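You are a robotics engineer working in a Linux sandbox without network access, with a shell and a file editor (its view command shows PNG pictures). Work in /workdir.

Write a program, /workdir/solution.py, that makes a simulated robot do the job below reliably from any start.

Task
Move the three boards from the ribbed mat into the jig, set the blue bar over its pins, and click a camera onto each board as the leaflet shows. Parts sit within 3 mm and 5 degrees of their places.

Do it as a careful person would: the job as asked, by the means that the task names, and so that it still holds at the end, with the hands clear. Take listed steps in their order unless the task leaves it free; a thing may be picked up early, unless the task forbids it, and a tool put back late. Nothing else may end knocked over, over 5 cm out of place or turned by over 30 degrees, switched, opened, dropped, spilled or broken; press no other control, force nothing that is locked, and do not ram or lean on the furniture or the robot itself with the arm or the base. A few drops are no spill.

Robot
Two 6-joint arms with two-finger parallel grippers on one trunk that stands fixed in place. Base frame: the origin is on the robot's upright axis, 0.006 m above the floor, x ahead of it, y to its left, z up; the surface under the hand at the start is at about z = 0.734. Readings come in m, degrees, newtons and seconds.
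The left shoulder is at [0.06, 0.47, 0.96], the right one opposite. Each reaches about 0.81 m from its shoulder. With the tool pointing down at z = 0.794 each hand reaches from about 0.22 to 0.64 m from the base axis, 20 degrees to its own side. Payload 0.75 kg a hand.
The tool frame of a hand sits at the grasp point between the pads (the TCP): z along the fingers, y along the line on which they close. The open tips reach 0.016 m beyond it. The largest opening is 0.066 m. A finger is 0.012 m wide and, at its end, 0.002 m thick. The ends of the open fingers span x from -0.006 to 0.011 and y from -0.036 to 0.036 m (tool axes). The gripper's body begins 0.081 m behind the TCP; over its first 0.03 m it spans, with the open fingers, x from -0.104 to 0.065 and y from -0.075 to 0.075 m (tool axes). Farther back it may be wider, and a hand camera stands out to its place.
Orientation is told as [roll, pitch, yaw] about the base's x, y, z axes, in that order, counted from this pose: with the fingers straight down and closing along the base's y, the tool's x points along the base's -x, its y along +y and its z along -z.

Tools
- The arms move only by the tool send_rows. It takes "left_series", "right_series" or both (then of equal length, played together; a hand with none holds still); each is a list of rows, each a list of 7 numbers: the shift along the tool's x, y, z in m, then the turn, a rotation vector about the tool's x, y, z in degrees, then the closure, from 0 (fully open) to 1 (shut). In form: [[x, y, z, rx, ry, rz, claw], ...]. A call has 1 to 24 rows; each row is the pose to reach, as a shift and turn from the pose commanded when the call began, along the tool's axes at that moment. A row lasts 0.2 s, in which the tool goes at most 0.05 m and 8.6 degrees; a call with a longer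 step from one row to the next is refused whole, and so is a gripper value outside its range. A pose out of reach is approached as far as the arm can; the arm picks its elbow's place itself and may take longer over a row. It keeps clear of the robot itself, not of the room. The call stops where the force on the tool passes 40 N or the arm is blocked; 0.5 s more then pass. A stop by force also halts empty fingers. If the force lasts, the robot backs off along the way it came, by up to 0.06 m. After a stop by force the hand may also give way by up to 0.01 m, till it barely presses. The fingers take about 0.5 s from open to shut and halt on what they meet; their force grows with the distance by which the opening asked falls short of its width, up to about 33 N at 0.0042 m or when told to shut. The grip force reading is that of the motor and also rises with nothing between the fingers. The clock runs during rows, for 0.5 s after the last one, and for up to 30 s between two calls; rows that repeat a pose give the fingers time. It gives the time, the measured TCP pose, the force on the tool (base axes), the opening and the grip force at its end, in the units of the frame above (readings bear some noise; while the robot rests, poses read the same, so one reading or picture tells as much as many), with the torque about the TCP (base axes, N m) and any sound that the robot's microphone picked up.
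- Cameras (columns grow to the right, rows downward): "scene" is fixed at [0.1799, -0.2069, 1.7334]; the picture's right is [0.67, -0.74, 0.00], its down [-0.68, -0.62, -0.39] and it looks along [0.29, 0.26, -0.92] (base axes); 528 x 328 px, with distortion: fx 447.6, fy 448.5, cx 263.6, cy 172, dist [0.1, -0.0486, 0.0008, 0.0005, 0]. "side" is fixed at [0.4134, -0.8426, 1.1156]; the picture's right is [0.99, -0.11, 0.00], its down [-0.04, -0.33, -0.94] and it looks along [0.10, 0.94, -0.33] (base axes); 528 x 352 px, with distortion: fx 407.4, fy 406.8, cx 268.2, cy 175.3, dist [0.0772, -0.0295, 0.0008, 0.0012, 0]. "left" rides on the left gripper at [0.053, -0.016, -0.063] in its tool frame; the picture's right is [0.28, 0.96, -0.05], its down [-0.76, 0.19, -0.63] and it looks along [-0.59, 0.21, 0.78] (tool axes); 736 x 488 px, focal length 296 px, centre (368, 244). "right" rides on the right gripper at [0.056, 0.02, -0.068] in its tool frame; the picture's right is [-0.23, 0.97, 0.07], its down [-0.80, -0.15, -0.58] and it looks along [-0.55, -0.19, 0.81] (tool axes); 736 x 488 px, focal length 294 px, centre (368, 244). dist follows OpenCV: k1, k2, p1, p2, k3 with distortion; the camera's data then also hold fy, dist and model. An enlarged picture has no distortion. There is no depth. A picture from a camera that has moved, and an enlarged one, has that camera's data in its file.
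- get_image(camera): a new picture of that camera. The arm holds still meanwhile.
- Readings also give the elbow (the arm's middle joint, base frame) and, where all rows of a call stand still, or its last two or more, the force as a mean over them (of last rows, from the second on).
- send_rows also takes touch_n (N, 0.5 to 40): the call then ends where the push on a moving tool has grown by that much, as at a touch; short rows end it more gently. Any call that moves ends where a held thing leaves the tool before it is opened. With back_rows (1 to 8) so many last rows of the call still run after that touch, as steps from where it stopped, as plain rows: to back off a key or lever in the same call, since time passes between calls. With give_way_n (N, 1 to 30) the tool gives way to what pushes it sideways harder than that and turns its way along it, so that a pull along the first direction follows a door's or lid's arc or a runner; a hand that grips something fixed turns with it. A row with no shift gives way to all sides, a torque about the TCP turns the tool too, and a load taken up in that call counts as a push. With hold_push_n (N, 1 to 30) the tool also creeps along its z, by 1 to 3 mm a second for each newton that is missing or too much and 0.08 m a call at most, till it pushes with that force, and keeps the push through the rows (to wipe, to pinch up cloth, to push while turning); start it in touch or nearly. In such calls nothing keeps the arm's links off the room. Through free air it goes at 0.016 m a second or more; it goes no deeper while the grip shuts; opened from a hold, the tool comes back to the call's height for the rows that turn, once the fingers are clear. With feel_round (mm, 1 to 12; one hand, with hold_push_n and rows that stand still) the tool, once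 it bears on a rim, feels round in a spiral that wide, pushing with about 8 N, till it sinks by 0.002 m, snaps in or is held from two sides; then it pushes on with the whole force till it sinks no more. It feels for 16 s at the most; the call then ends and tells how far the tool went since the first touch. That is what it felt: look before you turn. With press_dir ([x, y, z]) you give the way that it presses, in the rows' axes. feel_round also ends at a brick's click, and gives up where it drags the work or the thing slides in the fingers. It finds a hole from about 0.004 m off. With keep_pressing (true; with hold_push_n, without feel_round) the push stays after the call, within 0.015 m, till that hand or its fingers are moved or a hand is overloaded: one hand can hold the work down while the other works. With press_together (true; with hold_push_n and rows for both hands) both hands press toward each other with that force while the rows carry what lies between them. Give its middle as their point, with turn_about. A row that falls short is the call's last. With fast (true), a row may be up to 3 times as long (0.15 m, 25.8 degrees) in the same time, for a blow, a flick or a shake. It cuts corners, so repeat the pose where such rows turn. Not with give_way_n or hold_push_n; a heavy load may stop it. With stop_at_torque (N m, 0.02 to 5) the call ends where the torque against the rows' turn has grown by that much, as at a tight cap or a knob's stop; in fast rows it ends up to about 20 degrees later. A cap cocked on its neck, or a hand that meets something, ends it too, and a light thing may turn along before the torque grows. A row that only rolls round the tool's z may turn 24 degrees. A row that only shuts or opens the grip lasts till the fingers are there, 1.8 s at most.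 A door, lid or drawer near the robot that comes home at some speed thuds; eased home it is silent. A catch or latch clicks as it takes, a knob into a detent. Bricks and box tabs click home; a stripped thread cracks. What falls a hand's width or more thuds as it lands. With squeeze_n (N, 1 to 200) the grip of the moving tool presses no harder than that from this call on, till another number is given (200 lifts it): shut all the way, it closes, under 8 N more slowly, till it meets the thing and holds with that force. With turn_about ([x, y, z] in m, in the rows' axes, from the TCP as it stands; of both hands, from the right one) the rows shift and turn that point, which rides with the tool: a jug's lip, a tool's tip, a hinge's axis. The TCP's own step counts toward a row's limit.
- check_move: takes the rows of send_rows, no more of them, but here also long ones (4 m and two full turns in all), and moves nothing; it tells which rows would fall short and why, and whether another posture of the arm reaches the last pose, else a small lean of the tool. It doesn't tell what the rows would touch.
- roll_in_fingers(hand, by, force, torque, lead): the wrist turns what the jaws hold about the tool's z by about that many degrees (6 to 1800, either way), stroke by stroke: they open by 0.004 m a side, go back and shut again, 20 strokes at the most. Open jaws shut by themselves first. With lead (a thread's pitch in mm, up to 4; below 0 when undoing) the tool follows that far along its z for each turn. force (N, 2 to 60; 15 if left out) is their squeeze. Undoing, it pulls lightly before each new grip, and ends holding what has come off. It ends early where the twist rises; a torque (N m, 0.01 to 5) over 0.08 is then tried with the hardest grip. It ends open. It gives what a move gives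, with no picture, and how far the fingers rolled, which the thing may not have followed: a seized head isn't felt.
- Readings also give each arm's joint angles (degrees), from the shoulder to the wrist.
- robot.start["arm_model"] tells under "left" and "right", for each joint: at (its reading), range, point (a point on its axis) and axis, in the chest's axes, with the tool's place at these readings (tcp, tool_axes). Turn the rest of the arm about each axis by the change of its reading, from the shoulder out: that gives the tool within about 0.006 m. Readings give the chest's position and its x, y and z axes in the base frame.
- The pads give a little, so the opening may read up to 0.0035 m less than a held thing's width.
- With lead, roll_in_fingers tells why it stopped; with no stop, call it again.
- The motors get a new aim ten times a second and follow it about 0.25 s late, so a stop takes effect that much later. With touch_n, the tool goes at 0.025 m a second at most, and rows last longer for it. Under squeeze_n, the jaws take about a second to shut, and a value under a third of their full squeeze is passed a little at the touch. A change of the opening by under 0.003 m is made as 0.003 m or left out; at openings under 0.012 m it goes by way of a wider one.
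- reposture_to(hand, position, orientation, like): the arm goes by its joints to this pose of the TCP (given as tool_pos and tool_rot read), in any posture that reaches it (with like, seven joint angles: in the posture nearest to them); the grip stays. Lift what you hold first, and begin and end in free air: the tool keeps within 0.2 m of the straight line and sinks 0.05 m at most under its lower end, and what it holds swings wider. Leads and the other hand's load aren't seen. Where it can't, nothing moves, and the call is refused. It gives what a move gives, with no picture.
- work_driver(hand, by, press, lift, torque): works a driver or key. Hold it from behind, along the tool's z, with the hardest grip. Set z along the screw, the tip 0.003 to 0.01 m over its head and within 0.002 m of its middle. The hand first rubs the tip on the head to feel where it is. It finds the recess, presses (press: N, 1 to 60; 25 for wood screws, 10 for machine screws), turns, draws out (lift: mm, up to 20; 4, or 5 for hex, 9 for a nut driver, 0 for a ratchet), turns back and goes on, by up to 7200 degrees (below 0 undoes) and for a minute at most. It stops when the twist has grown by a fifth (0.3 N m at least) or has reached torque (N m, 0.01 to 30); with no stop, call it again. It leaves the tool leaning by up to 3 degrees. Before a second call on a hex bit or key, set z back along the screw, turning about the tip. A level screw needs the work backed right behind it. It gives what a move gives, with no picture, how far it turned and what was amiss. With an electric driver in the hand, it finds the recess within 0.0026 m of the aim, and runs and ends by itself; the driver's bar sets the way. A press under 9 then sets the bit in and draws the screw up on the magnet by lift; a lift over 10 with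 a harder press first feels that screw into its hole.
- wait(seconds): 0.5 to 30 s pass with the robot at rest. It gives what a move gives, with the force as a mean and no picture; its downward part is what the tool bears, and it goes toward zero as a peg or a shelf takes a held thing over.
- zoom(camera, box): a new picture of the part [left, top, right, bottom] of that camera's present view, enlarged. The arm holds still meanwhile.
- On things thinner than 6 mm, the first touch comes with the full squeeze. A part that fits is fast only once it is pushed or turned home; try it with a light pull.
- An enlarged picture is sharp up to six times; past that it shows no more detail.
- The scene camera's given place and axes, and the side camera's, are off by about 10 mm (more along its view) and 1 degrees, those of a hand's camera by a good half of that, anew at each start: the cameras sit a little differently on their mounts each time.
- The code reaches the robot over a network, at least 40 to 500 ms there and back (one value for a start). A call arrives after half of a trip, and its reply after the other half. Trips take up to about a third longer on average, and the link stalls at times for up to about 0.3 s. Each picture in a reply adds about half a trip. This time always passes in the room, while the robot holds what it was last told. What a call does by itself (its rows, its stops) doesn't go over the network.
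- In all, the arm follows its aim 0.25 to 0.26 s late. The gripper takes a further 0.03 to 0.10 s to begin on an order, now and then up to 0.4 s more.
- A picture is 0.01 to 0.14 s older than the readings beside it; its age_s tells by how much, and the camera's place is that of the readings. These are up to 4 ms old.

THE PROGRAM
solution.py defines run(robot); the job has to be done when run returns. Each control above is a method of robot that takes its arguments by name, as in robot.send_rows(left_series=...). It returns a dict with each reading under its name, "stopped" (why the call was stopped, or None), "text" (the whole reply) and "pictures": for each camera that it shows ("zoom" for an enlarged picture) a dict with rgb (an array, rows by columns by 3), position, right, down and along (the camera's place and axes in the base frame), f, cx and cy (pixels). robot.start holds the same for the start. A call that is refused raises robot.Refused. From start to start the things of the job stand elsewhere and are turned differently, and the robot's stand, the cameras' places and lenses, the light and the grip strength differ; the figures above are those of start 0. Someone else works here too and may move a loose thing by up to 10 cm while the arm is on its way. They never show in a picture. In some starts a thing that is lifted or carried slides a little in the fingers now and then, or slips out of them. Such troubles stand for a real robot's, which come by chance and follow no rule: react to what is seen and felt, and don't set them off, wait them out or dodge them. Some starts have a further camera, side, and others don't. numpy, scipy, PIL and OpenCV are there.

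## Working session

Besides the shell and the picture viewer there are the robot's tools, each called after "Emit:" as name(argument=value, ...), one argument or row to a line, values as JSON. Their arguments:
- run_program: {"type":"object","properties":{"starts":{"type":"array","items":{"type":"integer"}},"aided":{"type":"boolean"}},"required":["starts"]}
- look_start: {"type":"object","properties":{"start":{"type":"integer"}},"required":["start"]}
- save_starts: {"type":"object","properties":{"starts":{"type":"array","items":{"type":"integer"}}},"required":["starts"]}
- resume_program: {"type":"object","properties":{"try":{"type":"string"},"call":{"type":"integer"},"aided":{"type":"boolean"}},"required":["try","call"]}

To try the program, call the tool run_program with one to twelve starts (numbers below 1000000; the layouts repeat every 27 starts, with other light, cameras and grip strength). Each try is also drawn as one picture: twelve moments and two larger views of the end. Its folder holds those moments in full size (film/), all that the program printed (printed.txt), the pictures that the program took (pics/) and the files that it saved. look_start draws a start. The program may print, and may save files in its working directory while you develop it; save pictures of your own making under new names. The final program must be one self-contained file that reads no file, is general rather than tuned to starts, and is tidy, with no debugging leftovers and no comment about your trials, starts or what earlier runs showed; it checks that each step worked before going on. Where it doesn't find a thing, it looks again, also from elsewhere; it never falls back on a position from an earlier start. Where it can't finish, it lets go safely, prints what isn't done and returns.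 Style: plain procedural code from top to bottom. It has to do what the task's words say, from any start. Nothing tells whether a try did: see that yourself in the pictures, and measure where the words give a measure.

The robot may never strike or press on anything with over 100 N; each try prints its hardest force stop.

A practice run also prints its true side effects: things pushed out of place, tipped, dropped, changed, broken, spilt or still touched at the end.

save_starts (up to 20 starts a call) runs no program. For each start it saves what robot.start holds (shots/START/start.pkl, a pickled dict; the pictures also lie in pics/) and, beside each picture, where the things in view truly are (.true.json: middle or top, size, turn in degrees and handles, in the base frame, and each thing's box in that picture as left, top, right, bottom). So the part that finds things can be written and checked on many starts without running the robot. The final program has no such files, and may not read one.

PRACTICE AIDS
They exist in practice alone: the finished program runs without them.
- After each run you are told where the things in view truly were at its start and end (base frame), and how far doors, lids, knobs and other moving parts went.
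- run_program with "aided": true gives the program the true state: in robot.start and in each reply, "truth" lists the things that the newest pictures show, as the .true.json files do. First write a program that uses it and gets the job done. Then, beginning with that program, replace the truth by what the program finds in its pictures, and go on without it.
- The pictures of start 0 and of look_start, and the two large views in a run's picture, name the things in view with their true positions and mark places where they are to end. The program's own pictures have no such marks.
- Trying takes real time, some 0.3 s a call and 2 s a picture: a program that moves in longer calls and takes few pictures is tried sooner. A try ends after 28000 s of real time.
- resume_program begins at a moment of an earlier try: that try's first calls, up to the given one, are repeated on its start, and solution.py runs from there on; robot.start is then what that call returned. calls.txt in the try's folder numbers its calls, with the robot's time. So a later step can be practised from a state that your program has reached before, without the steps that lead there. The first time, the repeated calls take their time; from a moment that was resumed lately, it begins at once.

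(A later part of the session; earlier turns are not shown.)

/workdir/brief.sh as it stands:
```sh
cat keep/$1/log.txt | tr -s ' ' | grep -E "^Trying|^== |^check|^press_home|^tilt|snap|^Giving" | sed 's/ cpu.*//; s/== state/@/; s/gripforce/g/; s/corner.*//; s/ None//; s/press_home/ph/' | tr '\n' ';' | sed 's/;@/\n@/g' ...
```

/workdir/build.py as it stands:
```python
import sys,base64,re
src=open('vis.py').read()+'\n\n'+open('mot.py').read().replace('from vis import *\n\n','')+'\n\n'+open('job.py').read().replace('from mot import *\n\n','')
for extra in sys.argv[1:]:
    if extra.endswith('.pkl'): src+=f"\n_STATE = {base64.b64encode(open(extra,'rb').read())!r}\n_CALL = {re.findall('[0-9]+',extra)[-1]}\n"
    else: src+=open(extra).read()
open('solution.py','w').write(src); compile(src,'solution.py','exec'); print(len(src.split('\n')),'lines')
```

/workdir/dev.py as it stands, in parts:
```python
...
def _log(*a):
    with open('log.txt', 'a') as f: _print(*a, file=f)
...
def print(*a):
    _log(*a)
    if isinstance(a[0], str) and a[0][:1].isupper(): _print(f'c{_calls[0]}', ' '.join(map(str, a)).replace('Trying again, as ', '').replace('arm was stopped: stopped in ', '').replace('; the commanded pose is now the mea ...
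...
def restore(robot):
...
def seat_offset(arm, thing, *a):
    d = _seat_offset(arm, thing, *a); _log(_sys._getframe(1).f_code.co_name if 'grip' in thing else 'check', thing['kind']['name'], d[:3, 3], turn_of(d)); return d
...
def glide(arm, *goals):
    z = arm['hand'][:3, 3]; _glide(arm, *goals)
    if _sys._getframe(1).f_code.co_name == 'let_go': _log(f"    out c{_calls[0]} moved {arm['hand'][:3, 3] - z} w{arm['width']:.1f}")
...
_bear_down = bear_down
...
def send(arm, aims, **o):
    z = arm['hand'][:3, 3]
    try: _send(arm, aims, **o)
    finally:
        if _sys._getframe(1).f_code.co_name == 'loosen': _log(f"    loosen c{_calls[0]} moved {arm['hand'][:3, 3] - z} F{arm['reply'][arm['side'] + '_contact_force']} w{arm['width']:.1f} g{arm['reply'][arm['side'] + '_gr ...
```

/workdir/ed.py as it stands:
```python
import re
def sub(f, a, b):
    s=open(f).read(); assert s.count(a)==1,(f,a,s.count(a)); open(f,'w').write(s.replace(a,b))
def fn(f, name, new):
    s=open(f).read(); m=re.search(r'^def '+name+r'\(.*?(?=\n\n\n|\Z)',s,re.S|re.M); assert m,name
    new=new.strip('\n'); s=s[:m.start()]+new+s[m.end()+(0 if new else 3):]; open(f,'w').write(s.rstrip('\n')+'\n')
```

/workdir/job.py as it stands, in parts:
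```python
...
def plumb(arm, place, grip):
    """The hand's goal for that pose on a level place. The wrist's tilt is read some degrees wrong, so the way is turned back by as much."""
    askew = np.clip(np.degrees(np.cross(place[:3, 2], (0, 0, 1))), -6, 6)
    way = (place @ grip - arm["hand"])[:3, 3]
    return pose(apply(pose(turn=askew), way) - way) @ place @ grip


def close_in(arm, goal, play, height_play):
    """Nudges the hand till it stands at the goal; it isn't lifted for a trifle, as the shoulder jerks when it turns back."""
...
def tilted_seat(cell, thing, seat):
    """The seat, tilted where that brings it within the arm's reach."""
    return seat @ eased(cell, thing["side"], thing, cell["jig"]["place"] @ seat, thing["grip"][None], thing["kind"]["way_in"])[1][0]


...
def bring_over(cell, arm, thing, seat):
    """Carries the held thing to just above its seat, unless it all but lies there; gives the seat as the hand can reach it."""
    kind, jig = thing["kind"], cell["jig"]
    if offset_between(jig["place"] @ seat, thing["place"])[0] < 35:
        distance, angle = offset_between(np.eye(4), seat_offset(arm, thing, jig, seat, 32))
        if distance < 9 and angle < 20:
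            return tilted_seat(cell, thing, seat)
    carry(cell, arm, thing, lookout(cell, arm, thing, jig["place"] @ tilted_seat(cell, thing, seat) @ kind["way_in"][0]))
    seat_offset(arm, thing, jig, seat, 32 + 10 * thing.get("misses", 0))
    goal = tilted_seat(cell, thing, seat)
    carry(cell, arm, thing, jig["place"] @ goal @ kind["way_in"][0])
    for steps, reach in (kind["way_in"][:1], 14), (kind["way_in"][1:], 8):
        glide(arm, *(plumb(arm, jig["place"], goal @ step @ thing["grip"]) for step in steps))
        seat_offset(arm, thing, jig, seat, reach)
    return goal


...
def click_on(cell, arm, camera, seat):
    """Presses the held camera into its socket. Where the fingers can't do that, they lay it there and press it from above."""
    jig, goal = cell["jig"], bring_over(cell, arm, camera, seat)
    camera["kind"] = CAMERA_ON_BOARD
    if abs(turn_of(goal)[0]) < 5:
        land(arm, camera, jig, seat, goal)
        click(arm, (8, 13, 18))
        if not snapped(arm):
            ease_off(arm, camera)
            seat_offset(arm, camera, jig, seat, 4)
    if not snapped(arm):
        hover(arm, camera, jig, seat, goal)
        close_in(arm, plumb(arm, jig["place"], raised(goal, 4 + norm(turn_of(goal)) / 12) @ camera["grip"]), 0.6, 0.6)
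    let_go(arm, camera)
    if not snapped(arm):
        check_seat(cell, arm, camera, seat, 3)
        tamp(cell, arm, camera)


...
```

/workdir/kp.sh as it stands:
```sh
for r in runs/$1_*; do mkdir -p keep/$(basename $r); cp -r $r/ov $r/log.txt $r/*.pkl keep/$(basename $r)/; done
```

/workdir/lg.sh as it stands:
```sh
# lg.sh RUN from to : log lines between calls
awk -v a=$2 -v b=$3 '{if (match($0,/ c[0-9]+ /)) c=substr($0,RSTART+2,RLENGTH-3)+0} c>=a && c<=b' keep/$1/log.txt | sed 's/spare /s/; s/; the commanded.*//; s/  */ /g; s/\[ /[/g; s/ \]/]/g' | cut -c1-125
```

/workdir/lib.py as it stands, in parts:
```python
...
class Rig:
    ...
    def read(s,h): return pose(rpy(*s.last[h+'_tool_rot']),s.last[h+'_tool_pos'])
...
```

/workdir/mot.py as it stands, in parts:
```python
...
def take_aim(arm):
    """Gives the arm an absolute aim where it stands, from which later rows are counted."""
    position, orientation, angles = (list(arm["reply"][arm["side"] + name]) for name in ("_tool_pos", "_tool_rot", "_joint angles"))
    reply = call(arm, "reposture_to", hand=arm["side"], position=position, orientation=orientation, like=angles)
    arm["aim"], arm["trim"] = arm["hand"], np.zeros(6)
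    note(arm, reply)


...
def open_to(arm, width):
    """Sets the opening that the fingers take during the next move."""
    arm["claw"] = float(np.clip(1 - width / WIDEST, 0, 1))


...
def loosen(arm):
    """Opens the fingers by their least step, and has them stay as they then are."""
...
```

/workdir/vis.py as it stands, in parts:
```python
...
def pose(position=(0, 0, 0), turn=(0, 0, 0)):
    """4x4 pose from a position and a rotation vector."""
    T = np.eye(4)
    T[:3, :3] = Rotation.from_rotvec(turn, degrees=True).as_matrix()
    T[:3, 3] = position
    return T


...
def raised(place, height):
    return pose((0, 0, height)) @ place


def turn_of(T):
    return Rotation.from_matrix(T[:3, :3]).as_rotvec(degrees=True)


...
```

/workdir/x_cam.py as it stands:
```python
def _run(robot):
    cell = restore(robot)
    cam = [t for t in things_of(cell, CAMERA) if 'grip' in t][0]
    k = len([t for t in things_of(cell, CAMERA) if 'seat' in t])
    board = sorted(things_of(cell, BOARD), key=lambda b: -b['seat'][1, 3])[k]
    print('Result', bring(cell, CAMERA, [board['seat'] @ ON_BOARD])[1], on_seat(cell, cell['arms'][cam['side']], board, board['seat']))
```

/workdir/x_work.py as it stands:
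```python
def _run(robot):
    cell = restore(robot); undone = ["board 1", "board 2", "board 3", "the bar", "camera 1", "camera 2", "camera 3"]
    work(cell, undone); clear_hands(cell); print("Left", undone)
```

Emit:
resume_program(
  try="071_start39",
  call=315,
)

```text
start 39: the program ran to its end; ended at 879 s after 97 calls; force stops 0; side effects: cam module b is still touched; picture: runs/077_start39/film.png
truly, at the start (base frame, m): terminal board middle [0.528, 0.283, 0.763], turned 75.0 degrees; terminal board middle [0.546, 0.175, 0.763], turned 81.0 degrees; terminal board middle [0.539, 0.096, 0.763], turned 82.0 degrees; hold-down bar middle [0.348, 0.104, 0.752], turned 75.0 degrees; scanner camera module middle [0.522, -0.377, 0.761], turned -121.0 degrees; scanner camera module middle [0.496, -0.42, 0.761], turned -110.0 degrees; scanner camera module middle [0.57, -0.408, 0.761], turned -134.0 degrees; scanner camera module middle [0.543, -0.446, 0.761], turned -118.0 degrees; third receipt printer middle [0.444, 0.11, 0.768], turned to -12.9 degrees (shut 0.0, open 40.0); second receipt printer middle [0.452, 0.191, 0.768], turned to -12.9 degrees (shut 0.0, open 40.0); first receipt printer middle [0.435, 0.309, 0.768], turned to -12.9 degrees (shut 0.0, open 40.0); ribbed foam mat middle [0.568, 0.179, 0.751], turned -84.0 degrees; module rest middle [0.534, -0.412, 0.751], turned -124.0 degrees
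truly, at the end (base frame, m): terminal board middle [0.519, -0.062, 0.767], turned -97.0 degrees; terminal board middle [0.507, -0.153, 0.767], turned -98.0 degrees; terminal board middle [0.494, -0.244, 0.767], turned -98.0 degrees; hold-down bar middle [0.459, -0.146, 0.777], turned 82.0 degrees; scanner camera module middle [0.522, -0.377, 0.761], turned -121.0 degrees; scanner camera module middle [0.505, -0.423, 0.761], turned -113.0 degrees; scanner camera module middle [0.569, -0.408, 0.761], turned -134.0 degrees; scanner camera module middle [0.543, -0.446, 0.761], turned -118.0 degrees; module rest middle [0.534, -0.411, 0.751], turned -125.0 degrees; third receipt printer middle [0.587, -0.258, 0.78], turned to -0.0 degrees (shut 0.0, open 40.0); carton of coin cells middle [0.728, -0.532, 0.771], turned -99.0 degrees; carton of aerial films middle [0.728, -0.536, 0.826], turned -104.0 degrees; second receipt printer middle [0.6, -0.165, 0.78], turned to -0.0 degrees (shut 0.0, open 40.0); carton of sim holders middle [0.728, -0.54, 0.881], turned -109.0 degrees; camera leaflet middle [0.765, -0.224, 0.877], turned -98.0 degrees; first receipt printer middle [0.612, -0.076, 0.78], turned to -0.0 degrees (shut 0.0, open 40.0)
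truly, parts that move: third receipt printer turns from 0 (shut) to 40 (open) degrees: -12.9 at the start, -85 to 0.2 on the way, -0 at the end; second receipt printer turns from 0 (shut) to 40 (open) degrees: -12.9 at the start, -85 to 0 on the way, -0 at the end; first receipt printer turns from 0 (shut) to 40 (open) degrees: -12.9 at the start, -85 to 1.4 on the way, -0 at the end
real 91 cpu 3
```

```bash
cd /workdir && cut -c1-200 runs/077_start39/log.txt | tail -22
```

```text
  #5 c327 camera grasp r3 q0.86 d[ 0.6 -0.1  0. ] [ 0.1 -0.1 -0.1]
  #6 c329 camera check_hold r(5, 1.2) q0.86 d[0.5 0.  0.2] [ 0.1 -0.2 -0.3]
{0.0, 7.0, 7.3} time: 879.0
left_tool_pos: [0.3014, 0.5168, 0.9652]
left_tool_rot: [0.2, -0.5, 0.2]
left_contact_force: [0.3, -0.2, -0.5]
left_mean force: [0.18, -0.3, -1.02]
left_moment: [-0.05, 0.03, 0.04]
left_width: 0.0659
left_grasp_force: 0.2
left_joint angles: [-10.9, -18.6, 0.0, 127.8, -0.1, 70.3, -10.7]
le
2.3 3.0/160 3.0/160 3.0/160 3.0/170
2.8 3.0/120 3.0/120 3.0/150 3.0/160
3.1 3.0/160 3.0/160 3.0/160 3.0/160
3.3 3.0/150 3.0/160 3.0/160 3.0/160
3.45 3.0/150 3.0/150 3.8/160 3.0/160
3.6 4.1/120 4.1/150 3.8/160 4.1/160
3.8 4.1/120 3.8/130 4.1/150 4.1/160
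4.0 3.8/120 4.1/120 3.8/150 4.1/160
4.4 3.8/120 4.1/120 4.1/150
5 5.2/120 5.2/120 4.9/130
```

```bash
cd /workdir && cat > x.py <<'E'
def _run(robot):
    cell = restore(robot); arm = cell['arms']['right']
    take_aim(arm); _bear_down(arm, 3)
    def go(w, aims=None, **o):
        t = arm['reply']['time']; w0 = arm['width']; open_to(arm, w); arm['heard'] = ''; z = arm['hand'][:3, 3]
        try: send(arm, aims or [arm['aim']], **o); s = ''
        except Mishap: s = 'S'
        return f"{w0:.1f}>{arm['width']:.1f}{s}{'P' * ('pop' in arm['heard'])}/{arm['reply']['time'] - t:.1f}/{arm['hand'][:3, 3] - z} g{arm['reply']['right_grasp_force']}"
    home = arm['aim']
    for d in [2.8] * 6 + [2.6] * 4 + [2.95] * 4 + [2.3] * 3 + [3.8] * 4 + [3.1] * 3 + [3.3] * 3:
        go(0, [home] * 3, squeeze_n=32); w = arm['width']
        if abs(w - 7.5) > 1: break
        _log(d, go(7.3 + d))
E
python build.py dev.py keep/071_start39/state328.pkl x.py
```

```text
1534 lines
```

Emit:
resume_program(
  try="072_start39",
  call=353,
)

```text
start 39: the program ran to its end; ended at 899 s after 57 calls; force stops 0; side effects: cam board a is still touched; picture: runs/078_start39/film.png
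truly, at the start (base frame, m): terminal board middle [0.528, 0.283, 0.763], turned 75.0 degrees; terminal board middle [0.546, 0.175, 0.763], turned 81.0 degrees; terminal board middle [0.539, 0.096, 0.763], turned 82.0 degrees; hold-down bar middle [0.348, 0.104, 0.752], turned 75.0 degrees; scanner camera module middle [0.522, -0.377, 0.761], turned -121.0 degrees; scanner camera module middle [0.496, -0.42, 0.761], turned -110.0 degrees; scanner camera module middle [0.57, -0.408, 0.761], turned -134.0 degrees; scanner camera module middle [0.543, -0.446, 0.761], turned -118.0 degrees; third receipt printer middle [0.444, 0.11, 0.768], turned to -12.9 degrees (shut 0.0, open 40.0); second receipt printer middle [0.452, 0.191, 0.768], turned to -12.9 degrees (shut 0.0, open 40.0); first receipt printer middle [0.435, 0.309, 0.768], turned to -12.9 degrees (shut 0.0, open 40.0); ribbed foam mat middle [0.568, 0.179, 0.751], turned -84.0 degrees; module rest middle [0.534, -0.412, 0.751], turned -124.0 degrees
truly, at the end (base frame, m): terminal board middle [0.519, -0.062, 0.767], turned -98.0 degrees; terminal board middle [0.507, -0.153, 0.767], turned -98.0 degrees; terminal board middle [0.494, -0.244, 0.767], turned -98.0 degrees; hold-down bar middle [0.459, -0.146, 0.777], turned 82.0 degrees; scanner camera module middle [0.522, -0.377, 0.761], turned -121.0 degrees; scanner camera module middle [0.496, -0.42, 0.761], turned -110.0 degrees; scanner camera module middle [0.553, -0.071, 0.771], turned -95.0 degrees; scanner camera module middle [0.543, -0.446, 0.761], turned -118.0 degrees; first receipt printer middle [0.613, -0.064, 0.78], turned to -0.0 degrees (shut 0.0, open 40.0); second receipt printer middle [0.6, -0.165, 0.78], turned to -0.0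 degrees (shut 0.0, open 40.0); third receipt printer middle [0.587, -0.258, 0.78], turned to -0.0 degrees (shut 0.0, open 40.0); ribbed foam mat middle [0.569, 0.178, 0.751], turned -84.0 degrees; camera leaflet middle [0.765, -0.224, 0.877], turned -98.0 degrees; carton of card readers middle [0.824, 0.135, 0.826], turned -102.0 degrees; carton of shield cans middle [0.824, 0.139, 0.771], turned -97.0 degrees; module rest middle [0.534, -0.412, 0.751], turned -124.0 degrees
truly, parts that move: third receipt printer turns from 0 (shut) to 40 (open) degrees: -12.9 at the start, -12.9 to -0 on the way, -0 at the end; second receipt printer turns from 0 (shut) to 40 (open) degrees: -12.9 at the start, -12.9 to -0 on the way, -0 at the end; first receipt printer turns from 0 (shut) to 40 (open) degrees: -12.9 at the start, -12.9 to -0 on the way, -0 at the end
real 91 cpu 1
```

```bash
cd /workdir && cut -c1-200 runs/078_start39/log.txt | tr -s ' '
```

```text
2.8 7.3>11.1/1.6/[-0.4 1.8 -0.8] g3.1
2.8 7.3>11.1/1.5/[-1.2 2.2 -0.6] g3.2
2.8 7.3>9.7/1.7/[-0.5 1.3 -0.2] g0.0
2.8 7.3>11.1/1.5/[-0.1 0.8 -0.1] g2.7
2.8 7.3>10.8/1.5/[-0.5 1.4 -0.2] g2.5
2.8 7.3>10.5/1.6/[-0.6 1.7 -0. ] g0.9
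2.6 7.3>10.5/1.5/[-0.3 0.5 0. ] g0.5
2.6 7.3>11.9/1.6/[-0.3 0.6 -0.1] g0.0
2.6 7.3>8.9/1.7/[-0.6 0.4 0.3] g2.2
2.6 7.3>9.5/1.7/[-0.1 0.4 -0.1] g3.8
2.95 7.3>10.8/1.5/[-0.3 1. -0.2] g2.3
2.95 7.3>10.8/1.6/[-0.3 1.5 -0. ] g1.8
2.95 7.3>10.8/1.6/[-0.5 1.6 -0. ] g2.8
2.95 7.3>10.5/1.6/[-1.4 0.2 -0.2] g1.2
2.3 7.3>9.7/1.5/[-0.2 1.2 0. ] g2.3
2.3 7.0>12.2/1.5/[-2.3 2.2 0.3] g12.4
 !! 364 ['heard: pop'] None
2.3 7.0>10.3/1.5/[-0.2 -2.2 0.3] g0.5
3.8 7.3>11.3/1.5/[ 0.5 -2.7 0.4] g0.3
3.8 7.3>11.1/1.6/[ 0.8 -1.9 0.3] g0.0
3.8 7.3>11.3/1.6/[ 0.2 -2.1 0.1] g0.1
3.8 7.3>11.3/1.5/[ 0.8 -1.4 0.1] g0.3
3.1 7.3>10.3/1.6/[ 1. -1.4 0. ] g0.1
3.1 7.3>10.3/1.5/[-0.2 -1.7 -0. ] g0.2
3.1 7.3>10.3/1.6/[ 0.9 -1.2 0.1] g0.8
3.3 7.3>10.3/1.5/[ 0.3 -1.2 0.2] g0.0
3.3 7.3>10.3/1.6/[ 0.1 -2. 0.1] g0.7
3.3 7.3>10.3/1.5/[ 0.8 -1.4 0.2] g0.4
```

```bash
cd /workdir && sed -i 's/for d in \[2.8\].*/for d in [4.1] * 8 + [3.7] * 5 + [3.3] * 3:/' x.py && python build.py dev.py keep/071_start39/state328.pkl x.py
```

```text
1534 lines
```

Emit:
resume_program(
  try="072_start39",
  call=353,
)

```text
start 39: the program ran to its end; ended at 862 s after 35 calls; force stops 0; side effects: cam board a is still touched; cam module c is still touched; picture: runs/079_start39/film.png
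truly, at the start (base frame, m): terminal board middle [0.528, 0.283, 0.763], turned 75.0 degrees; terminal board middle [0.546, 0.175, 0.763], turned 81.0 degrees; terminal board middle [0.539, 0.096, 0.763], turned 82.0 degrees; hold-down bar middle [0.348, 0.104, 0.752], turned 75.0 degrees; scanner camera module middle [0.522, -0.377, 0.761], turned -121.0 degrees; scanner camera module middle [0.496, -0.42, 0.761], turned -110.0 degrees; scanner camera module middle [0.57, -0.408, 0.761], turned -134.0 degrees; scanner camera module middle [0.543, -0.446, 0.761], turned -118.0 degrees; third receipt printer middle [0.444, 0.11, 0.768], turned to -12.9 degrees (shut 0.0, open 40.0); second receipt printer middle [0.452, 0.191, 0.768], turned to -12.9 degrees (shut 0.0, open 40.0); first receipt printer middle [0.435, 0.309, 0.768], turned to -12.9 degrees (shut 0.0, open 40.0); ribbed foam mat middle [0.568, 0.179, 0.751], turned -84.0 degrees; module rest middle [0.534, -0.412, 0.751], turned -124.0 degrees
truly, at the end (base frame, m): terminal board middle [0.518, -0.062, 0.767], turned -98.0 degrees; terminal board middle [0.507, -0.153, 0.767], turned -98.0 degrees; terminal board middle [0.494, -0.244, 0.767], turned -98.0 degrees; hold-down bar middle [0.459, -0.146, 0.777], turned 82.0 degrees; scanner camera module middle [0.522, -0.377, 0.761], turned -121.0 degrees; scanner camera module middle [0.496, -0.42, 0.761], turned -110.0 degrees; scanner camera module middle [0.557, -0.074, 0.772], turned -97.0 degrees; scanner camera module middle [0.543, -0.446, 0.761], turned -118.0 degrees; first receipt printer middle [0.611, -0.077, 0.78], turned to -0.0 degrees (shut 0.0, open 40.0); second receipt printer middle [0.6, -0.165, 0.78], turned to -0.0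 degrees (shut 0.0, open 40.0); third receipt printer middle [0.587, -0.258, 0.78], turned to -0.0 degrees (shut 0.0, open 40.0); ribbed foam mat middle [0.569, 0.178, 0.751], turned -84.0 degrees; camera leaflet middle [0.765, -0.224, 0.877], turned -98.0 degrees; carton of card readers middle [0.824, 0.135, 0.826], turned -102.0 degrees; carton of shield cans middle [0.824, 0.139, 0.771], turned -97.0 degrees; module rest middle [0.534, -0.412, 0.751], turned -124.0 degrees
truly, parts that move: third receipt printer turns from 0 (shut) to 40 (open) degrees: -12.9 at the start, -12.9 to -0 on the way, -0 at the end; second receipt printer turns from 0 (shut) to 40 (open) degrees: -12.9 at the start, -12.9 to -0 on the way, -0 at the end; first receipt printer turns from 0 (shut) to 40 (open) degrees: -12.9 at the start, -12.9 to 0.1 on the way, -0 at the end
real 49 cpu 0
```

```bash
cd /workdir && cut -c1-200 runs/079_start39/log.txt | tr -s ' '
```

```text
4.1 7.3>11.3/1.6/[-0.4 2. -0.8] g0.9
4.1 7.3>11.3/1.5/[-0.8 2.4 -0.6] g0.8
4.1 7.3>11.3/1.3/[-1. 2.2 -0.3] g0.2
4.1 7.3>10.5/1.1/[ 0.3 1. -0.3] g0.1
4.1 7.3>11.6/1.6/[-1.2 0.3 -0.2] g1.0
4.1 7.3>11.3/1.6/[-0.6 1.2 -0.2] g0.1
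4.1 7.3>10.8/1.3/[ 0.1 0.3 -0.8] g0.0
4.1 7.3>11.3/1.3/[-0.5 1.4 -0.3] g0.5
3.7 7.3>10.8/1.5/[-0.5 0.2 -0.2] g0.0
3.7 7.3>11.3/1.6/[-0.2 0.6 -1. ] g0.0
3.7 7.6>10.8/1.6/[-0.1 0.2 -0.3] g0.1
3.7 7.3>8.4/1.7/[-0.4 0.1 -0.2] g0.7
3.7 7.3>10.8/1.5/[-0.6 -0. -0.2] g0.1
3.3 7.3>11.1/1.5/[-0.2 1.4 -0.1] g3.2
3.3 7.3>11.1/1.5/[-0.9 2.4 -0.2] g3.0
3.3 7.3>10.5/1.5/[-0.5 1.7 -0.1] g0.2
```

```bash
cd /workdir && python - <<'E'
from ed import *
fn('mot.py', 'loosen', '''def loosen(arm):
    """Opens the fingers by the least step that they make without going wider first, and has them stay as they then are."""
    narrow = arm["width"]
    for _ in range(3):
        if arm["width"] - narrow < 2:
            open_to(arm, arm["width"] + 4.2)
            send(arm, [arm["aim"]])
    open_to(arm, arm["width"])
''')
E
python build.py dev.py keep/071_start105/state356.pkl x_work.py
```

```text
1524 lines
```

Emit:
resume_program(
  try="071_start105",
  call=356,
)

```text
start 105: the program ran to its end; ended at 1085 s after 153 calls; force stops 0; side effects: none; picture: runs/080_start105/film.png
truly, at the start (base frame, m): terminal board middle [0.527, 0.359, 0.752], turned 95.0 degrees; terminal board middle [0.563, 0.25, 0.752], turned 99.0 degrees; terminal board middle [0.544, 0.154, 0.752], turned -71.0 degrees; hold-down bar middle [0.38, -0.06, 0.741], turned -93.0 degrees; scanner camera module middle [0.461, -0.276, 0.75], turned -137.0 degrees; scanner camera module middle [0.422, -0.308, 0.75], turned -141.0 degrees; scanner camera module middle [0.495, -0.311, 0.75], turned 38.0 degrees; scanner camera module middle [0.456, -0.347, 0.75], turned -153.0 degrees; second receipt printer middle [0.468, 0.236, 0.757], turned to -12.9 degrees (shut 0.0,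 open 40.0); first receipt printer middle [0.431, 0.351, 0.757], turned to -12.9 degrees (shut 0.0, open 40.0); third receipt printer middle [0.633, 0.184, 0.764], turned to 0.0 degrees (shut 0.0, open 40.0); ribbed foam mat middle [0.584, 0.256, 0.739], turned -86.0 degrees; module rest middle [0.459, -0.31, 0.74], turned -138.0 degrees
truly, at the end (base frame, m): terminal board middle [0.561, 0.011, 0.756], turned -85.0 degrees; terminal board middle [0.568, -0.08, 0.756], turned -86.0 degrees; terminal board middle [0.576, -0.171, 0.756], turned -85.0 degrees; hold-down bar middle [0.521, -0.084, 0.766], turned -85.0 degrees; scanner camera module middle [0.601, 0.007, 0.76], turned -86.0 degrees; scanner camera module middle [0.608, -0.085, 0.76], turned -86.0 degrees; scanner camera module middle [0.495, -0.311, 0.75], turned 38.0 degrees; scanner camera module middle [0.616, -0.175, 0.76], turned -85.0 degrees; module rest middle [0.459, -0.31, 0.74], turned -138.0 degrees
truly, parts that move: second receipt printer turns from 0 (shut) to 40 (open) degrees: -12.9 at the start, -85 to 0.1 on the way, -0 at the end; first receipt printer turns from 0 (shut) to 40 (open) degrees: -12.9 at the start, -85 to 0.6 on the way, 0 at the end; third receipt printer turns from 0 (shut) to 40 (open) degrees: 0 at the start, -85 to 0.2 on the way, -0 at the end
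c509 Left []
real 214 cpu 28
```

```bash
cd /workdir && sh kp.sh 080; sh brief.sh 080_start105; python build.py dev.py keep/071_start96/state386.pkl x_work.py
```

```text
@ 357 camera
@ 357 click_on;tilt [12. -8. 0.] g 20.9 ;check camera [1.6 1.4 1.3] [-0.4 0.2 -0.6]
@ 384 tamp; !! 408 ['heard: snap'];check camera [ 0. -0. -0.1] [-0.4 0.3 -0.4];check board [-0.6 -0.6 -0.1] [ 0.3 -0.5 -0.5]
@ 416 camera
@ 429 click_on;tilt [0. 0. 0.] g 20.9 ;ph camera [0.6 0.3 1.2] [0.4 0.5 0.2]; !! 452 ['heard: snap'];check camera [ 0. -0.1 0.6] [-0.3 -0.3 -0.5];check board [-0. -0.2 0.2] [-0. -0.2 0.1]
@ 462 camera
@ 475 click_on;tilt [0. 0. 0.] g 21.0 ; !! 494 ['heard: snap'];ph camera [0.4 0.2 0.2] [0.4 0.3 0.2];check camera [ 0.2 -0.1 0.6] [ 0. 0.1 -0.1];check board [0.4 0.2 0.1] [ 0. -0.1 0. ];
1524 lines
```

Emit:
resume_program(
  try="071_start96",
  call=386,
)

```text
start 96: the program ran to its end; ended at 1423 s after 315 calls; force stops 0; side effects: none; picture: runs/081_start96/film.png
truly, at the start (base frame, m): terminal board middle [0.469, 0.46, 0.768], turned 101.0 degrees; terminal board middle [0.478, 0.382, 0.768], turned 101.0 degrees; terminal board middle [0.511, 0.27, 0.768], turned 93.0 degrees; hold-down bar middle [0.341, -0.012, 0.757], turned -106.0 degrees; scanner camera module middle [0.455, -0.2, 0.766], turned 97.0 degrees; scanner camera module middle [0.455, -0.253, 0.766], turned -81.0 degrees; scanner camera module middle [0.51, -0.203, 0.766], turned 83.0 degrees; scanner camera module middle [0.505, -0.252, 0.766], turned -98.0 degrees; third receipt printer middle [0.415, 0.267, 0.773], turned to -12.9 degrees (shut 0.0, open 40.0); module rest middle [0.479, -0.226, 0.756], turned -95.0 degrees; second receipt printer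 middle [0.383, 0.365, 0.773], turned to -12.9 degrees (shut 0.0, open 40.0); first receipt printer middle [0.374, 0.443, 0.773], turned to -12.9 degrees (shut 0.0, open 40.0); ribbed foam mat middle [0.518, 0.379, 0.755], turned -83.0 degrees
truly, at the end (base frame, m): terminal board middle [0.567, 0.094, 0.772], turned -89.0 degrees; terminal board middle [0.569, 0.002, 0.772], turned -89.0 degrees; terminal board middle [0.57, -0.09, 0.772], turned -89.0 degrees; hold-down bar middle [0.52, 0.002, 0.782], turned -89.0 degrees; scanner camera module middle [0.61, -0.097, 0.776], turned -89.0 degrees; scanner camera module middle [0.609, -0.005, 0.776], turned -87.0 degrees; scanner camera module middle [0.51, -0.203, 0.766], turned 83.0 degrees; scanner camera module middle [0.607, 0.087, 0.776], turned -89.0 degrees; ribbed foam mat middle [0.519, 0.379, 0.755], turned -82.0 degrees; module rest middle [0.479, -0.226, 0.756], turned -95.0 degrees
truly, parts that move: third receipt printer turns from 0 (shut) to 40 (open) degrees: -12.9 at the start, -85 to 0.4 on the way, -0 at the end; second receipt printer turns from 0 (shut) to 40 (open) degrees: -12.9 at the start, -85 to -0 on the way, -0 at the end; first receipt printer turns from 0 (shut) to 40 (open) degrees: -12.9 at the start, -85 to -0 on the way, -0 at the end
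c408 the camera is not seen on its seat
c460 the camera is not seen on its seat
c524 the camera is not seen on its seat
c567 the camera is not seen on its seat
c701 Left []
real 441 cpu 61
```

```bash
cd /workdir && sh kp.sh 081; sh brief.sh 081_start96; grep -h loosen keep/08[01]*/log.txt
```

```text
@ 387 camera
@ 387 click_on;tilt [10. -8. 0.] g 32.9 ;check camera [-0.1 1.1 1.1] [-0.1 0.3 7.7];Trying again, as the camera is not seen on its seat
@ 434 click_on;tilt [12. -4. -0.] g 32.6 ;check camera [-0.1 1.4 1.2] [-0.1 -0. 8.5];Trying again, as the camera is not seen on its seat
@ 499 click_on;tilt [10. -4. 0.] g 33.1 ;check camera [0.1 0.8 2.1] [-0.1 -0.1 6.1];Trying again, as the camera is not seen on its seat
@ 549 click_on;tilt [12. -0. -0.] g 33.1 ;Trying again, as the camera is not seen on its seat
@ 593 click_on;tilt [12. -0. -0.] g 33.6 ;check camera [0. 0.6 1.2] [-0.8 0.4 2.6]
@ 620 tamp; !! 643 ['heard: snap'];check camera [-0. 0.3 0.2] [ 0.3 -0.4 2.4];check board [ 0.3 -0.4 0. ] [ 0.1 -0. 0.5]
@ 651 camera
@ 667 click_on;tilt [ 1.5 -4. 0. ] g 33.3 ;ph camera [0.2 0.1 1.6] [ 1.5 -4.4 0.2]; !! 688 ['heard: snap'];check camera [ 0. -0.1 0. ] [-0.3 0.1 -0.3];check board [-0. 0. -0.2] [-0. -0.3 -0.2];
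    loosen c454 moved [-1.   1.4  0.7] F[1.2, 0.2, 0.3] w11.4 g0.1
    loosen c498 moved [ 1.  -0.8  1.2] F[1.7, 0.8, -0.3] w11.2 g0.2
    loosen c690 moved [-1.   2.3 -1.2] F[-1.4, -0.6, 8.0] w11.5 g0.5
```

```bash
cd /workdir && cat > drops.py <<'E'
"""estimated pose at release vs result for hover drops"""
import glob,re,sys,numpy as np
np.set_printoptions(precision=1,suppress=True)
nums=lambda s:np.array([float(x) for x in re.findall(r'-?\d+\.\d*',s)])
for f in sorted(sum([glob.glob(f'keep/{a}*/log.txt') for a in sys.argv[1:]],[])):
    L=open(f).read().split('\n'); hov=None; side='?'
    for i,l in enumerate(L):
        if l.startswith('plan camera'): side='L' if ' left ' in l else 'R'
        if l.startswith('tilt'): corner=nums(l.split('corner')[1])
        if l.startswith('hover camera'): hov=nums(l); miss=None
        elif hov is not None and 'nudge' in l: miss=nums(l.split('miss')[1])[:3]; F=nums(l.split(' F')[1])[:3]
        elif ' press ' in l or l.startswith('=='): hov=None
        elif hov is not None and (l.startswith('check camera') or l.startswith('Trying')):
            print(f[5:8],f.split('/')[1][9:],side,'c',corner[[0,2]],'rot',hov[3:],'miss',miss,'->',nums(l)[[0,1,2,5]] if l[0]=='c' else 'lost'); hov=None
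E
python drops.py 052 058 065 080 081 | tr -s ' '; sh lg.sh 081_start96 556 572; d=keep/081_start96/ov; ls $d | wc -l
```

```text
052 42 L c [-2. -0.6] rot [ 0.8 1.1 -0.1] miss [ 0.1 -0.1 0. ] -> [-0. 0.7 0.6 4. ]
052 42 L c [-2.4 0.5] rot [-0.3 3.4 -0. ] miss [-0.1 0. 0.4] -> [-0.4 -0.2 0.7 -0.3]
052 42 R c [0.5 1.8] rot [14.3 -9.3 0.5] miss [-0.4 -0. 0.3] -> [-0.4 0.1 1.6 6.1]
052 42 R c [-1.9 1.8] rot [17.1 0.6 1.2] miss [-0.4 0.1 -0.6] -> [-0.2 0.6 0.9 2.1]
052 51 L c [-1. 0.3] rot [-12.7 -9.5 -0.2] miss [-0.3 0.4 -0.2] -> [-0.4 -0.5 0.9 -2. ]
052 53 R c [-0.4 -1. ] rot [ 3.2 -3.9 1.2] miss [ 0.1 0.1 -0.1] -> [ 0.1 -0.2 1.1 -5.3]
052 53 R c [-0.5 1.1] rot [4.6 0.1 1.6] miss [-0. 0. 0.7] -> [-0.1 0.4 1.2 1. ]
058 16 R c [-3.4 -0. ] rot [0.3 5.9 0. ] miss [-0.3 -0.1 -0.7] -> [ 0.1 -0. 1.9 4.6]
058 17 R c [-3.1 2.3] rot [-0.7 4.9 -0.1] miss [0.3 0.2 0.3] -> [-0.4 0.2 1.4 3.1]
058 9 R c [-2.9 -0.5] rot [ 0.2 5.6 -0. ] miss [-0.1 -0.5 -0.5] -> [0.3 0.4 1.3 0.9]
065 57 L c [-1.2 -1.5] rot [-0.2 -2.4 -2. ] miss [0.2 0. 0.1] -> [-0.3 0.3 1.5 0.4]
065 59 L c [-2.8 0.1] rot [ 1.6 -0.1 -0.2] miss [-0.2 -1. -0. ] -> [ 0.2 -0.1 0.7 0.1]
065 59 L c [-1. 0.8] rot [-2.9 -6. -1.7] miss [-0.2 0.9 -0.6] -> [0.1 0.4 1. 3.2]
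065 67 R c [-0.1 0.6] rot [10.7 -2.6 0.7] miss [0.5 3. 9.2] -> lost
065 78 L c [-1.4 -0.6] rot [-12.9 -8.8 -0.3] miss [-0.2 -0.3 0.6] -> [-0.5 0.6 1.3 5. ]
065 78 L c [0.3 2.3] rot [-13.1 -4.7 0.5] miss [ 0.1 -0.6 -0. ] -> [-0.1 2.2 1.2 16.9]
065 78 L c [-1.8 0. ] rot [-12.6 -9.5 -0.6] miss [ 0.4 -0.3 -0.1] -> [ 2.5 2.5 0.3 -2.8]
065 78 L c [-1.9 -0.1] rot [-10.9 -8.1 0.3] miss [ 0.4 -0.4 0.6] -> [ 0.2 -0.6 1.3 -8.5]
065 78 L c [-0.9 2. ] rot [-13.2 -0.2 0. ] miss [-0.5 -0.7 -0.8] -> [ 0. -0.5 1.3 -7.6]
080 105 R c [-0.5 0.4] rot [13.4 -8.9 -0. ] miss [-0. -0.3 -0.4] -> [ 1.6 1.4 1.3 -0.6]
081 96 R c [-0.2 0.7] rot [11.1 -9.8 0.1] miss [-0.3 -0.4 -0.5] -> [-0.1 1.1 1.1 7.7]
081 96 R c [-0.4 2.2] rot [22.7 3.6 -1.2] miss [0.6 0.2 0.5] -> [-0.1 1.4 1.2 8.5]
081 96 R c [0. 0.9] rot [20.3 4.4 -0.7] miss [0.8 0.1 1.3] -> [0.1 0.8 2.1 6.1]
081 96 R c [-2.1 2. ] rot [19. 4.5 -0.5] miss [-0.3 -0.8 -1.5] -> lost
081 96 R c [-1.1 0.5] rot [13.6 0.3 0.1] miss [-0.4 0.1 -0.7] -> [0. 0.6 1.2 2.6]
 nudge c557 [-0.9 0.2 -1.7] miss [-0.3 -0.5 -1.4] s[7.6] F[0.2, 1.2, 1.6] w7.2
 nudge c558 [0.3 0.5 1.4] miss [-0.2 0.1 -1.] s[7.6] F[-0.1, 0.2, 1.3] w7.2
 nudge c559 [0.2 -0.1 1.] miss [-0.2 -1.2 -2.] s[7.3] F[-1.3, -0.8, 1.4] w7.2
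 nudge c561 [0.2 1.2 2.] miss [-0.4 -0.9 -2.9] s[7.2] F[1.1, 1.5, -2.6] w7.2
 nudge c562 [0.4 0.9 2.9] miss [-0.3 -0.8 -1.5] s[7.4] F[1.2, 1.7, -2.5] w7.2
 out c565 moved [-0.2 -0.5 27.6] w15.1
 #51 c567 camera on_seat r16 q0.29 d[-7. 12.2 -11.6] [-0.4 -0.3 0.2]
Trying again, as the camera is not seen on its seat
198
```

```bash
cd /workdir && grep -v "nudge\|#\| out \|^hover\|^bring_over\|^plan\|^==\|^tilt\|^check" keep/070_start78/log.txt | tr -s ' ' | cut -c1-170 | head -40; sh lg.sh 081_start96 414 458 | grep -v "#" | cut -c1-100
```

```text
_run camera [ 0.2 -0.6 3.4] [-13. -8.2 -0.4]
grasp err [-0.7 0.2 -0.4] [ -4. 0.3 -10. ]
_run camera [-0.4 -0.9 2.6] [-16.2 2.2 0.9]
grasp err [-1.5 -0.9 -0.7] [ 0. 0. -10.]
_run camera [ 0.4 -0.3 4. ] [-11. -4.8 -0.4]
grasp err [ 0.1 0.7 -0.4] [ -0.4 -5. -10. ]
_run camera [-0.2 -0.3 4.2] [-10.2 -0.5 -0.4]
grasp err [ 0. -0.2 -0.3] [ -4. 0.3 -10. ]
_run camera [-0.1 -0.7 2.6] [-10.8 -0.2 -0.3]
grasp err [-0.7 -0.2 -1. ] [-0.2 -5. -5. ]
_run camera [-0.3 -0.8 2.7] [-15. 2. -0.2]
grasp err [ 0.8 -0.6 -0.3] [ -4. 0.3 -10. ]
_run camera [ 0.2 -0.5 3.5] [-13.5 -4.3 -0.1]
grasp err [0.1 0.6 0.5] [ -0.4 -5. -10. ]
_run camera [-0.4 -1.3 2.9] [-18.9 3.3 -0.3]
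grasp err [0.5 0.3 0.9] [ -0.4 -5. -10. ]
_run camera [ 0. -0.7 4.9] [-19.7 1.9 0.3]
grasp err [-1. -0. -0.6] [ -0.4 -5. -10. ]
_run camera [-0.9 -1. 2.9] [-21.7 1.7 0.6]
grasp err [0.1 0.2 0.3] [ 0. 0. -5.]
_run camera [ 0.4 -0.6 5. ] [-12.1 -5.2 -0.2]
grasp err [1.1 0. 0.4] [ -4. 0.5 -15. ]
_run camera [ 0.2 -0.5 2.9] [-12.9 -0.8 -0.1]
grasp err [-0.4 -1.2 0.3] [ -4. 0.3 -10. ]
_run camera [-1. -0.6 4.4] [-16.4 2.4 0.9]
grasp err [-0.9 -0.4 0.1] [ -4. 0.5 -15. ]
_run camera [-0.8 -1.4 2.7] [-16.3 2.9 1.1]
grasp err [-0.7 0.3 -1. ] [ 0. 0. -5.]
_run camera [ 0.5 -0.6 3.9] [-11.2 -5.8 -0.6]
grasp err [-0.6 0. -1.1] [-0.2 -5. -5. ]
_run camera [-0.8 -0.6 3.2] [-15.4 2. -0.1]
grasp err [0. 0.1 1. ] [ -4.6 -4.4 -15. ]
_run camera [ 0.1 -0.8 3.1] [-10.2 -3.2 -0.8]
grasp err [ 0.4 -0.4 0.1] [ -4.4 -4.6 -10. ]
_run camera [-0.3 -0.8 3. ] [-17.1 1.4 0.3]
plan camera [611.2 0.9 772.6] cost 42.2 right lean 45 flip 
 nudge c423 [0.2 1.1 -5.9] miss [-0.1 -0.6 -0.7] s[8.9] F[-1.4, -2.3, 1.3] w13.0
 nudge c425 [-0. 0.4 -3.4] miss [-0.4 -0.1 -2.6] s[7.6] F[-1.8, -0.2, 0.5] w13.0
 nudge c427 [0.4 0.1 2.6] miss [-0.4 0.3 -0.4] s[7.9] F[0.0, 0.7, -2.0] w13.0
 nudge c430 [0.6 -0. -5.4] miss [1.4 1. 3.6] s[7.] F[-0.6, 0.0, 0.3] w13.0
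 nudge c431 [-1.4 -1. -3.6] miss [0.2 0.1 0.2] s[6.6] F[-2.1, -2.1, 2.0] w13.0
== state 434 click_on cpu 9
bring_over camera [-0.3 2. 1.1] [1.2 -0.1 19.]
tilt [12. -4. -0.] gripforce 32.6 corner [-0.4 -0.1 2.2]
 nudge c438 [0.2 -4.1 5.9] miss [0.7 1.4 2.6] s[8.3] F[5.1, 4.9, -2.6] w7.2
 nudge c440 [-0.7 -1.4 -2.6] miss [0.2 -0.2 0.9] s[8.3] F[-1.3, -1.2, 0.9] w7.2
hover camera [0.9 0.2 7.9] [22.7 3.6 -1.2]
 nudge c443 [-1.7 0.8 -2.1] miss [0.2 -1.1 -1.8] s[7.9] F[-2.8, -1.5, 1.7] w7.2
 nudge c445 [-0.2 1.1 1.8] miss [0.5 1.9 1.5] s[8.2] F[3.6, 5.4, -2.6] w7.2
 nudge c447 [-0.5 -1.9 -1.5] miss [-0. -1.7 -0.1] s[8.2] F[-1.2, -1.7, 1.8] w7.2
 nudge c448 [0. 1.7 0.] miss [-0.4 -0.1 -1.5] s[8.1] F[1.1, 1.6, 0.2] w7.2
 nudge c450 [0.4 0.1 1.6] miss [-0.7 -0.7 -1.8] s[8.1] F[1.3, 2.2, -1.9] w7.2
 nudge c452 [0.7 0.7 1.8] miss [-1.1 -0.9 -4.1] s[7.7] F[-4.4, -3.4, 1.6] w7.2
 nudge c454 [1.1 0.9 4.1] miss [0.6 0.2 0.5] s[8.] F[2.0, 2.4, -2.5] w7.2
 out c457 moved [-0.3 1.6 31.1] w15.1
```

```bash
cd /workdir && python - <<'E'
import re,numpy as np
np.set_printoptions(precision=2,suppress=True)
nums=lambda s:np.array([float(x) for x in re.findall(r'-?\d+\.\d*',s)])
R=[];p=None
for l in open('keep/070_start78/log.txt'):
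    if l.startswith('_run camera'): p=nums(l)
    elif l.startswith('check camera') and p is not None: R.append([*p,*nums(l)[[1,5]]]); p=None
R=np.array(R); print(R[np.argsort(R[:,1])][:,[1,2,3,4,6,7]]); print(np.corrcoef(R.T)[-1])
E
grep -n "close_in" runs/070_start78/solution.py 2>/dev/null | tail -2
```

```text
[[ -1.4   2.7 -16.3   2.9  -1.7 -15.1]
 [ -1.3   2.9 -18.9   3.3  -0.2  -4.1]
 [ -1.    2.9 -21.7   1.7  -1.7 -16.5]
 [ -0.9   2.6 -16.2   2.2  -0.8  -7.9]
 [ -0.8   2.7 -15.    2.   -0.4  -3.4]
 [ -0.8   3.1 -10.2  -3.2   0.3   0.9]
 [ -0.8   3.  -17.1   1.4  -0.6  -6.8]
 [ -0.7   4.9 -19.7   1.9  -0.2  -5.2]
 [ -0.7   2.6 -10.8  -0.2  -0.7 -10.1]
 [ -0.6   4.4 -16.4   2.4   0.4   2.5]
 [ -0.6   3.9 -11.2  -5.8  -0.6  -9.3]
 [ -0.6   5.  -12.1  -5.2   0.3   1.9]
 [ -0.6   3.2 -15.4   2.   -1.4  10.3]
 [ -0.6   3.4 -13.   -8.2  -0.3  -1. ]
 [ -0.5   3.5 -13.5  -4.3  -0.4  -7.2]
 [ -0.5   2.9 -12.9  -0.8   0.1  -3. ]
 [ -0.3   4.2 -10.2  -0.5   0.3  -1.4]
 [ -0.3   4.  -11.   -4.8  -0.5  -8. ]]
[ 0.02  0.41  0.34  0.26 -0.1  -0.34  0.51  1.  ]
1506:                close_in(arm, plumb(arm, cam['place'], tilt @ grip), 1.5, 1); locate(arm, cam, 3)
1513:            close_in(arm, plumb(arm, jig["place"], raised(goal, h) @ cam["grip"]), 0.8, 0.6)
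```

```bash
cd /workdir && python - <<'E'
from ed import *
sub('job.py', '''        if distance < 9 and angle < 20:
            return tilted_seat(cell, thing, seat)
''', '''        if distance < 9 and angle < 25:
            goal, height = tilted_seat(cell, thing, seat), kind["descent"][0]
            glide(arm, raised(arm["hand"], height), plumb(arm, jig["place"], raised(goal, height + 3) @ thing["grip"]))
            seat_offset(arm, thing, jig, seat, 8)
            return goal
''')
sub('job.py', '''"""Carries the held thing to just above its seat, unless it all but lies there; gives the seat as the hand can reach it."""''',
 '''"""Carries the held thing to just above its seat, or only lifts it if it all but lies there; gives the seat as the hand can reach it."""''')
sub('job.py', '''    if abs(turn_of(goal)[0]) < 5:
''', '''    if abs(roll := turn_of(goal)[0]) < 5:
''')
sub('job.py', '''        close_in(arm, plumb(arm, jig["place"], raised(goal, 4 + norm(turn_of(goal)) / 12) @ camera["grip"]), 0.6, 0.6)
''', '''        settling = pose((0, -roll / 20, 4 + norm(turn_of(goal)) / 12))
        close_in(arm, plumb(arm, jig["place"], settling @ goal @ camera["grip"]), 0.6, 0.6)
''')
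E
python build.py dev.py keep/071_start85/state379.pkl x_work.py
```

```text
1528 lines
```

Emit:
resume_program(
  try="071_start85",
  call=379,
)

```text
start 85: the program ran to its end; ended at 1705 s after 372 calls; force stops 0; side effects: none; picture: runs/082_start85/film.png
truly, at the start (base frame, m): terminal board middle [0.461, 0.45, 0.763], turned 119.0 degrees; terminal board middle [0.493, 0.359, 0.763], turned 114.0 degrees; terminal board middle [0.524, 0.255, 0.763], turned -44.0 degrees; hold-down bar middle [0.333, 0.098, 0.752], turned -89.0 degrees; scanner camera module middle [0.544, -0.205, 0.761], turned 42.0 degrees; scanner camera module middle [0.53, -0.25, 0.761], turned -111.0 degrees; scanner camera module middle [0.596, -0.218, 0.761], turned -117.0 degrees; scanner camera module middle [0.578, -0.261, 0.761], turned 63.0 degrees; second receipt printer middle [0.405, 0.322, 0.768], turned to -12.9 degrees (shut 0.0, open 40.0); first receipt printer middle [0.376, 0.405, 0.768], turned to -12.9 degrees (shut 0.0, open 40.0); third receipt printer middle [0.589, 0.323, 0.775], turned to 0.0 degrees (shut 0.0, open 40.0); ribbed foam mat middle [0.525, 0.366, 0.75], turned -78.0 degrees; module rest middle [0.563, -0.233, 0.751], turned -108.0 degrees
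truly, at the end (base frame, m): terminal board middle [0.555, -0.077, 0.767], turned -84.0 degrees; terminal board middle [0.546, 0.016, 0.767], turned -84.0 degrees; terminal board middle [0.536, 0.106, 0.767], turned -84.0 degrees; hold-down bar middle [0.498, 0.011, 0.777], turned -84.0 degrees; scanner camera module middle [0.558, -0.081, 0.773], turned 85.0 degrees; scanner camera module middle [0.576, 0.103, 0.771], turned -84.0 degrees; scanner camera module middle [0.586, 0.012, 0.771], turned -85.0 degrees; scanner camera module middle [0.596, -0.08, 0.771], turned -83.0 degrees; ribbed foam mat middle [0.525, 0.366, 0.75], turned -78.0 degrees; module rest middle [0.563, -0.233, 0.751], turned -108.0 degrees
truly, parts that move: second receipt printer turns from 0 (shut) to 40 (open) degrees: -12.9 at the start, -85 to 0.6 on the way, -0 at the end; first receipt printer turns from 0 (shut) to 40 (open) degrees: -12.9 at the start, -85 to 10.9 on the way, -0 at the end; third receipt printer turns from 0 (shut) to 40 (open) degrees: 0 at the start, -85 to 1.1 on the way, -0 at the end
c412 the camera is not seen on its seat
c529 the camera is not seen on its seat
c553 the hand did not get to its goal
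c628 the right row 3 (right hand): the held thing left the tool
c701 the camera is not seen on its seat
c751 Left []
real 602 cpu 132
```

```bash
cd /workdir && sh kp.sh 082; sh brief.sh 082_start85; sh brief.sh 071_start85 | tail -2;  sh brief.sh 071_start94 | tail -2; sh lg.sh 071_start85 395 420 | grep "press\|!!";  sh lg.sh 071_start94 395 450 | grep "press\|!!"
```

```text
@ 380 camera
@ 380 click_on;tilt [-8. 0. 0.] g 21.6 ;check camera [0.1 0. 0.6] [0.3 0.4 3.9];Trying again, as the camera is not seen on its seat
@ 481 click_on;tilt [-8. 0. 0.] g 21.5 ;check camera [0.2 0.9 0.4] [0.2 0.6 7. ];Trying again, as the camera is not seen on its seat;Trying again, as the hand did not get to its goal
@ 583 click_on;tilt [-4.4 4.1 -1.5] g 21.7 ;ph camera [-0.4 -0.3 0.6] [-4.8 4. -1.6]; !! 597 ['heard: snap'];check camera [-0.1 -0.3 -0.2] [-0.1 0.4 -1.7];check board [-0.7 0.3 0.3] [ 0.1 -0.3 -0. ]
@ 607 camera
@ 622 click_on;Trying again, as the right arm was stopped: stopped in row 3 (right hand): the held thing left the tool; the commanded pose is now the measured one
@ 664 click_on;tilt [ 8. -8. 0.] g 21.6 ;check camera [-0.3 -0.2 0.9] [ 0.5 0.7 -4.6];Trying again, as the camera is not seen on its seat
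@ 725 click_on;tilt [-0. 4. -0.] g 21.2 ;ph camera [-0.5 -0.6 1. ] [-1. 3.8 -0.2]; !! 738 ['heard: snap'];check camera [-0. 0. -0.2] [-0. 0.3 0.5];check board [ 0.2 -0.2 -0.2] [ 0. 0.4 -0.1];
@ 330 camera
@ 379 click_on;tilt [-8. 0. 0.] g 21.7 ;
@ 288 camera;Trying again, as the right arm was stopped: stopped in row 12 (right hand): the held thing left the tool; the commanded pose is now the measured one;Trying again, as the right arm was stopped: stopped in row 16 (right hand): the held thing left the tool; the commanded pose is now the measured one;Trying again, as the camera was not seen where it was expected
@ 384 click_on;tilt [0. 0. 0.] g 33.1 ;ph camera [ 0.5 -0.2 1. ] [ 0.3 -0. -0.1];
 press c406 2 moved [0. -0.2 -0.1] F[-3.5, 2.9, 5.6] q[74.3 34.1] w7.2
 #146 c408 jig press_home r3 q0.61 d[0.1 -0.1 -0.2] [0.2 -0.1 -0.2]
press_home camera [0.5 -0.2 1.] [0.3 -0. -0.1]
 press c409 8 moved [0.2 0.1 -0.7] F[-1.6, 0.5, 10.4] q[74.3 34.3] w7.2
 press c410 13 moved [-0.1 0.2 -0.1] F[-0.8, 1.7, 15.1] q[74.4 34.1] w7.2
 press c411 18 moved [0. 0. -0.2] F[0.2, -1.2, 21.0] q[74.4 34.2] w7.2
```

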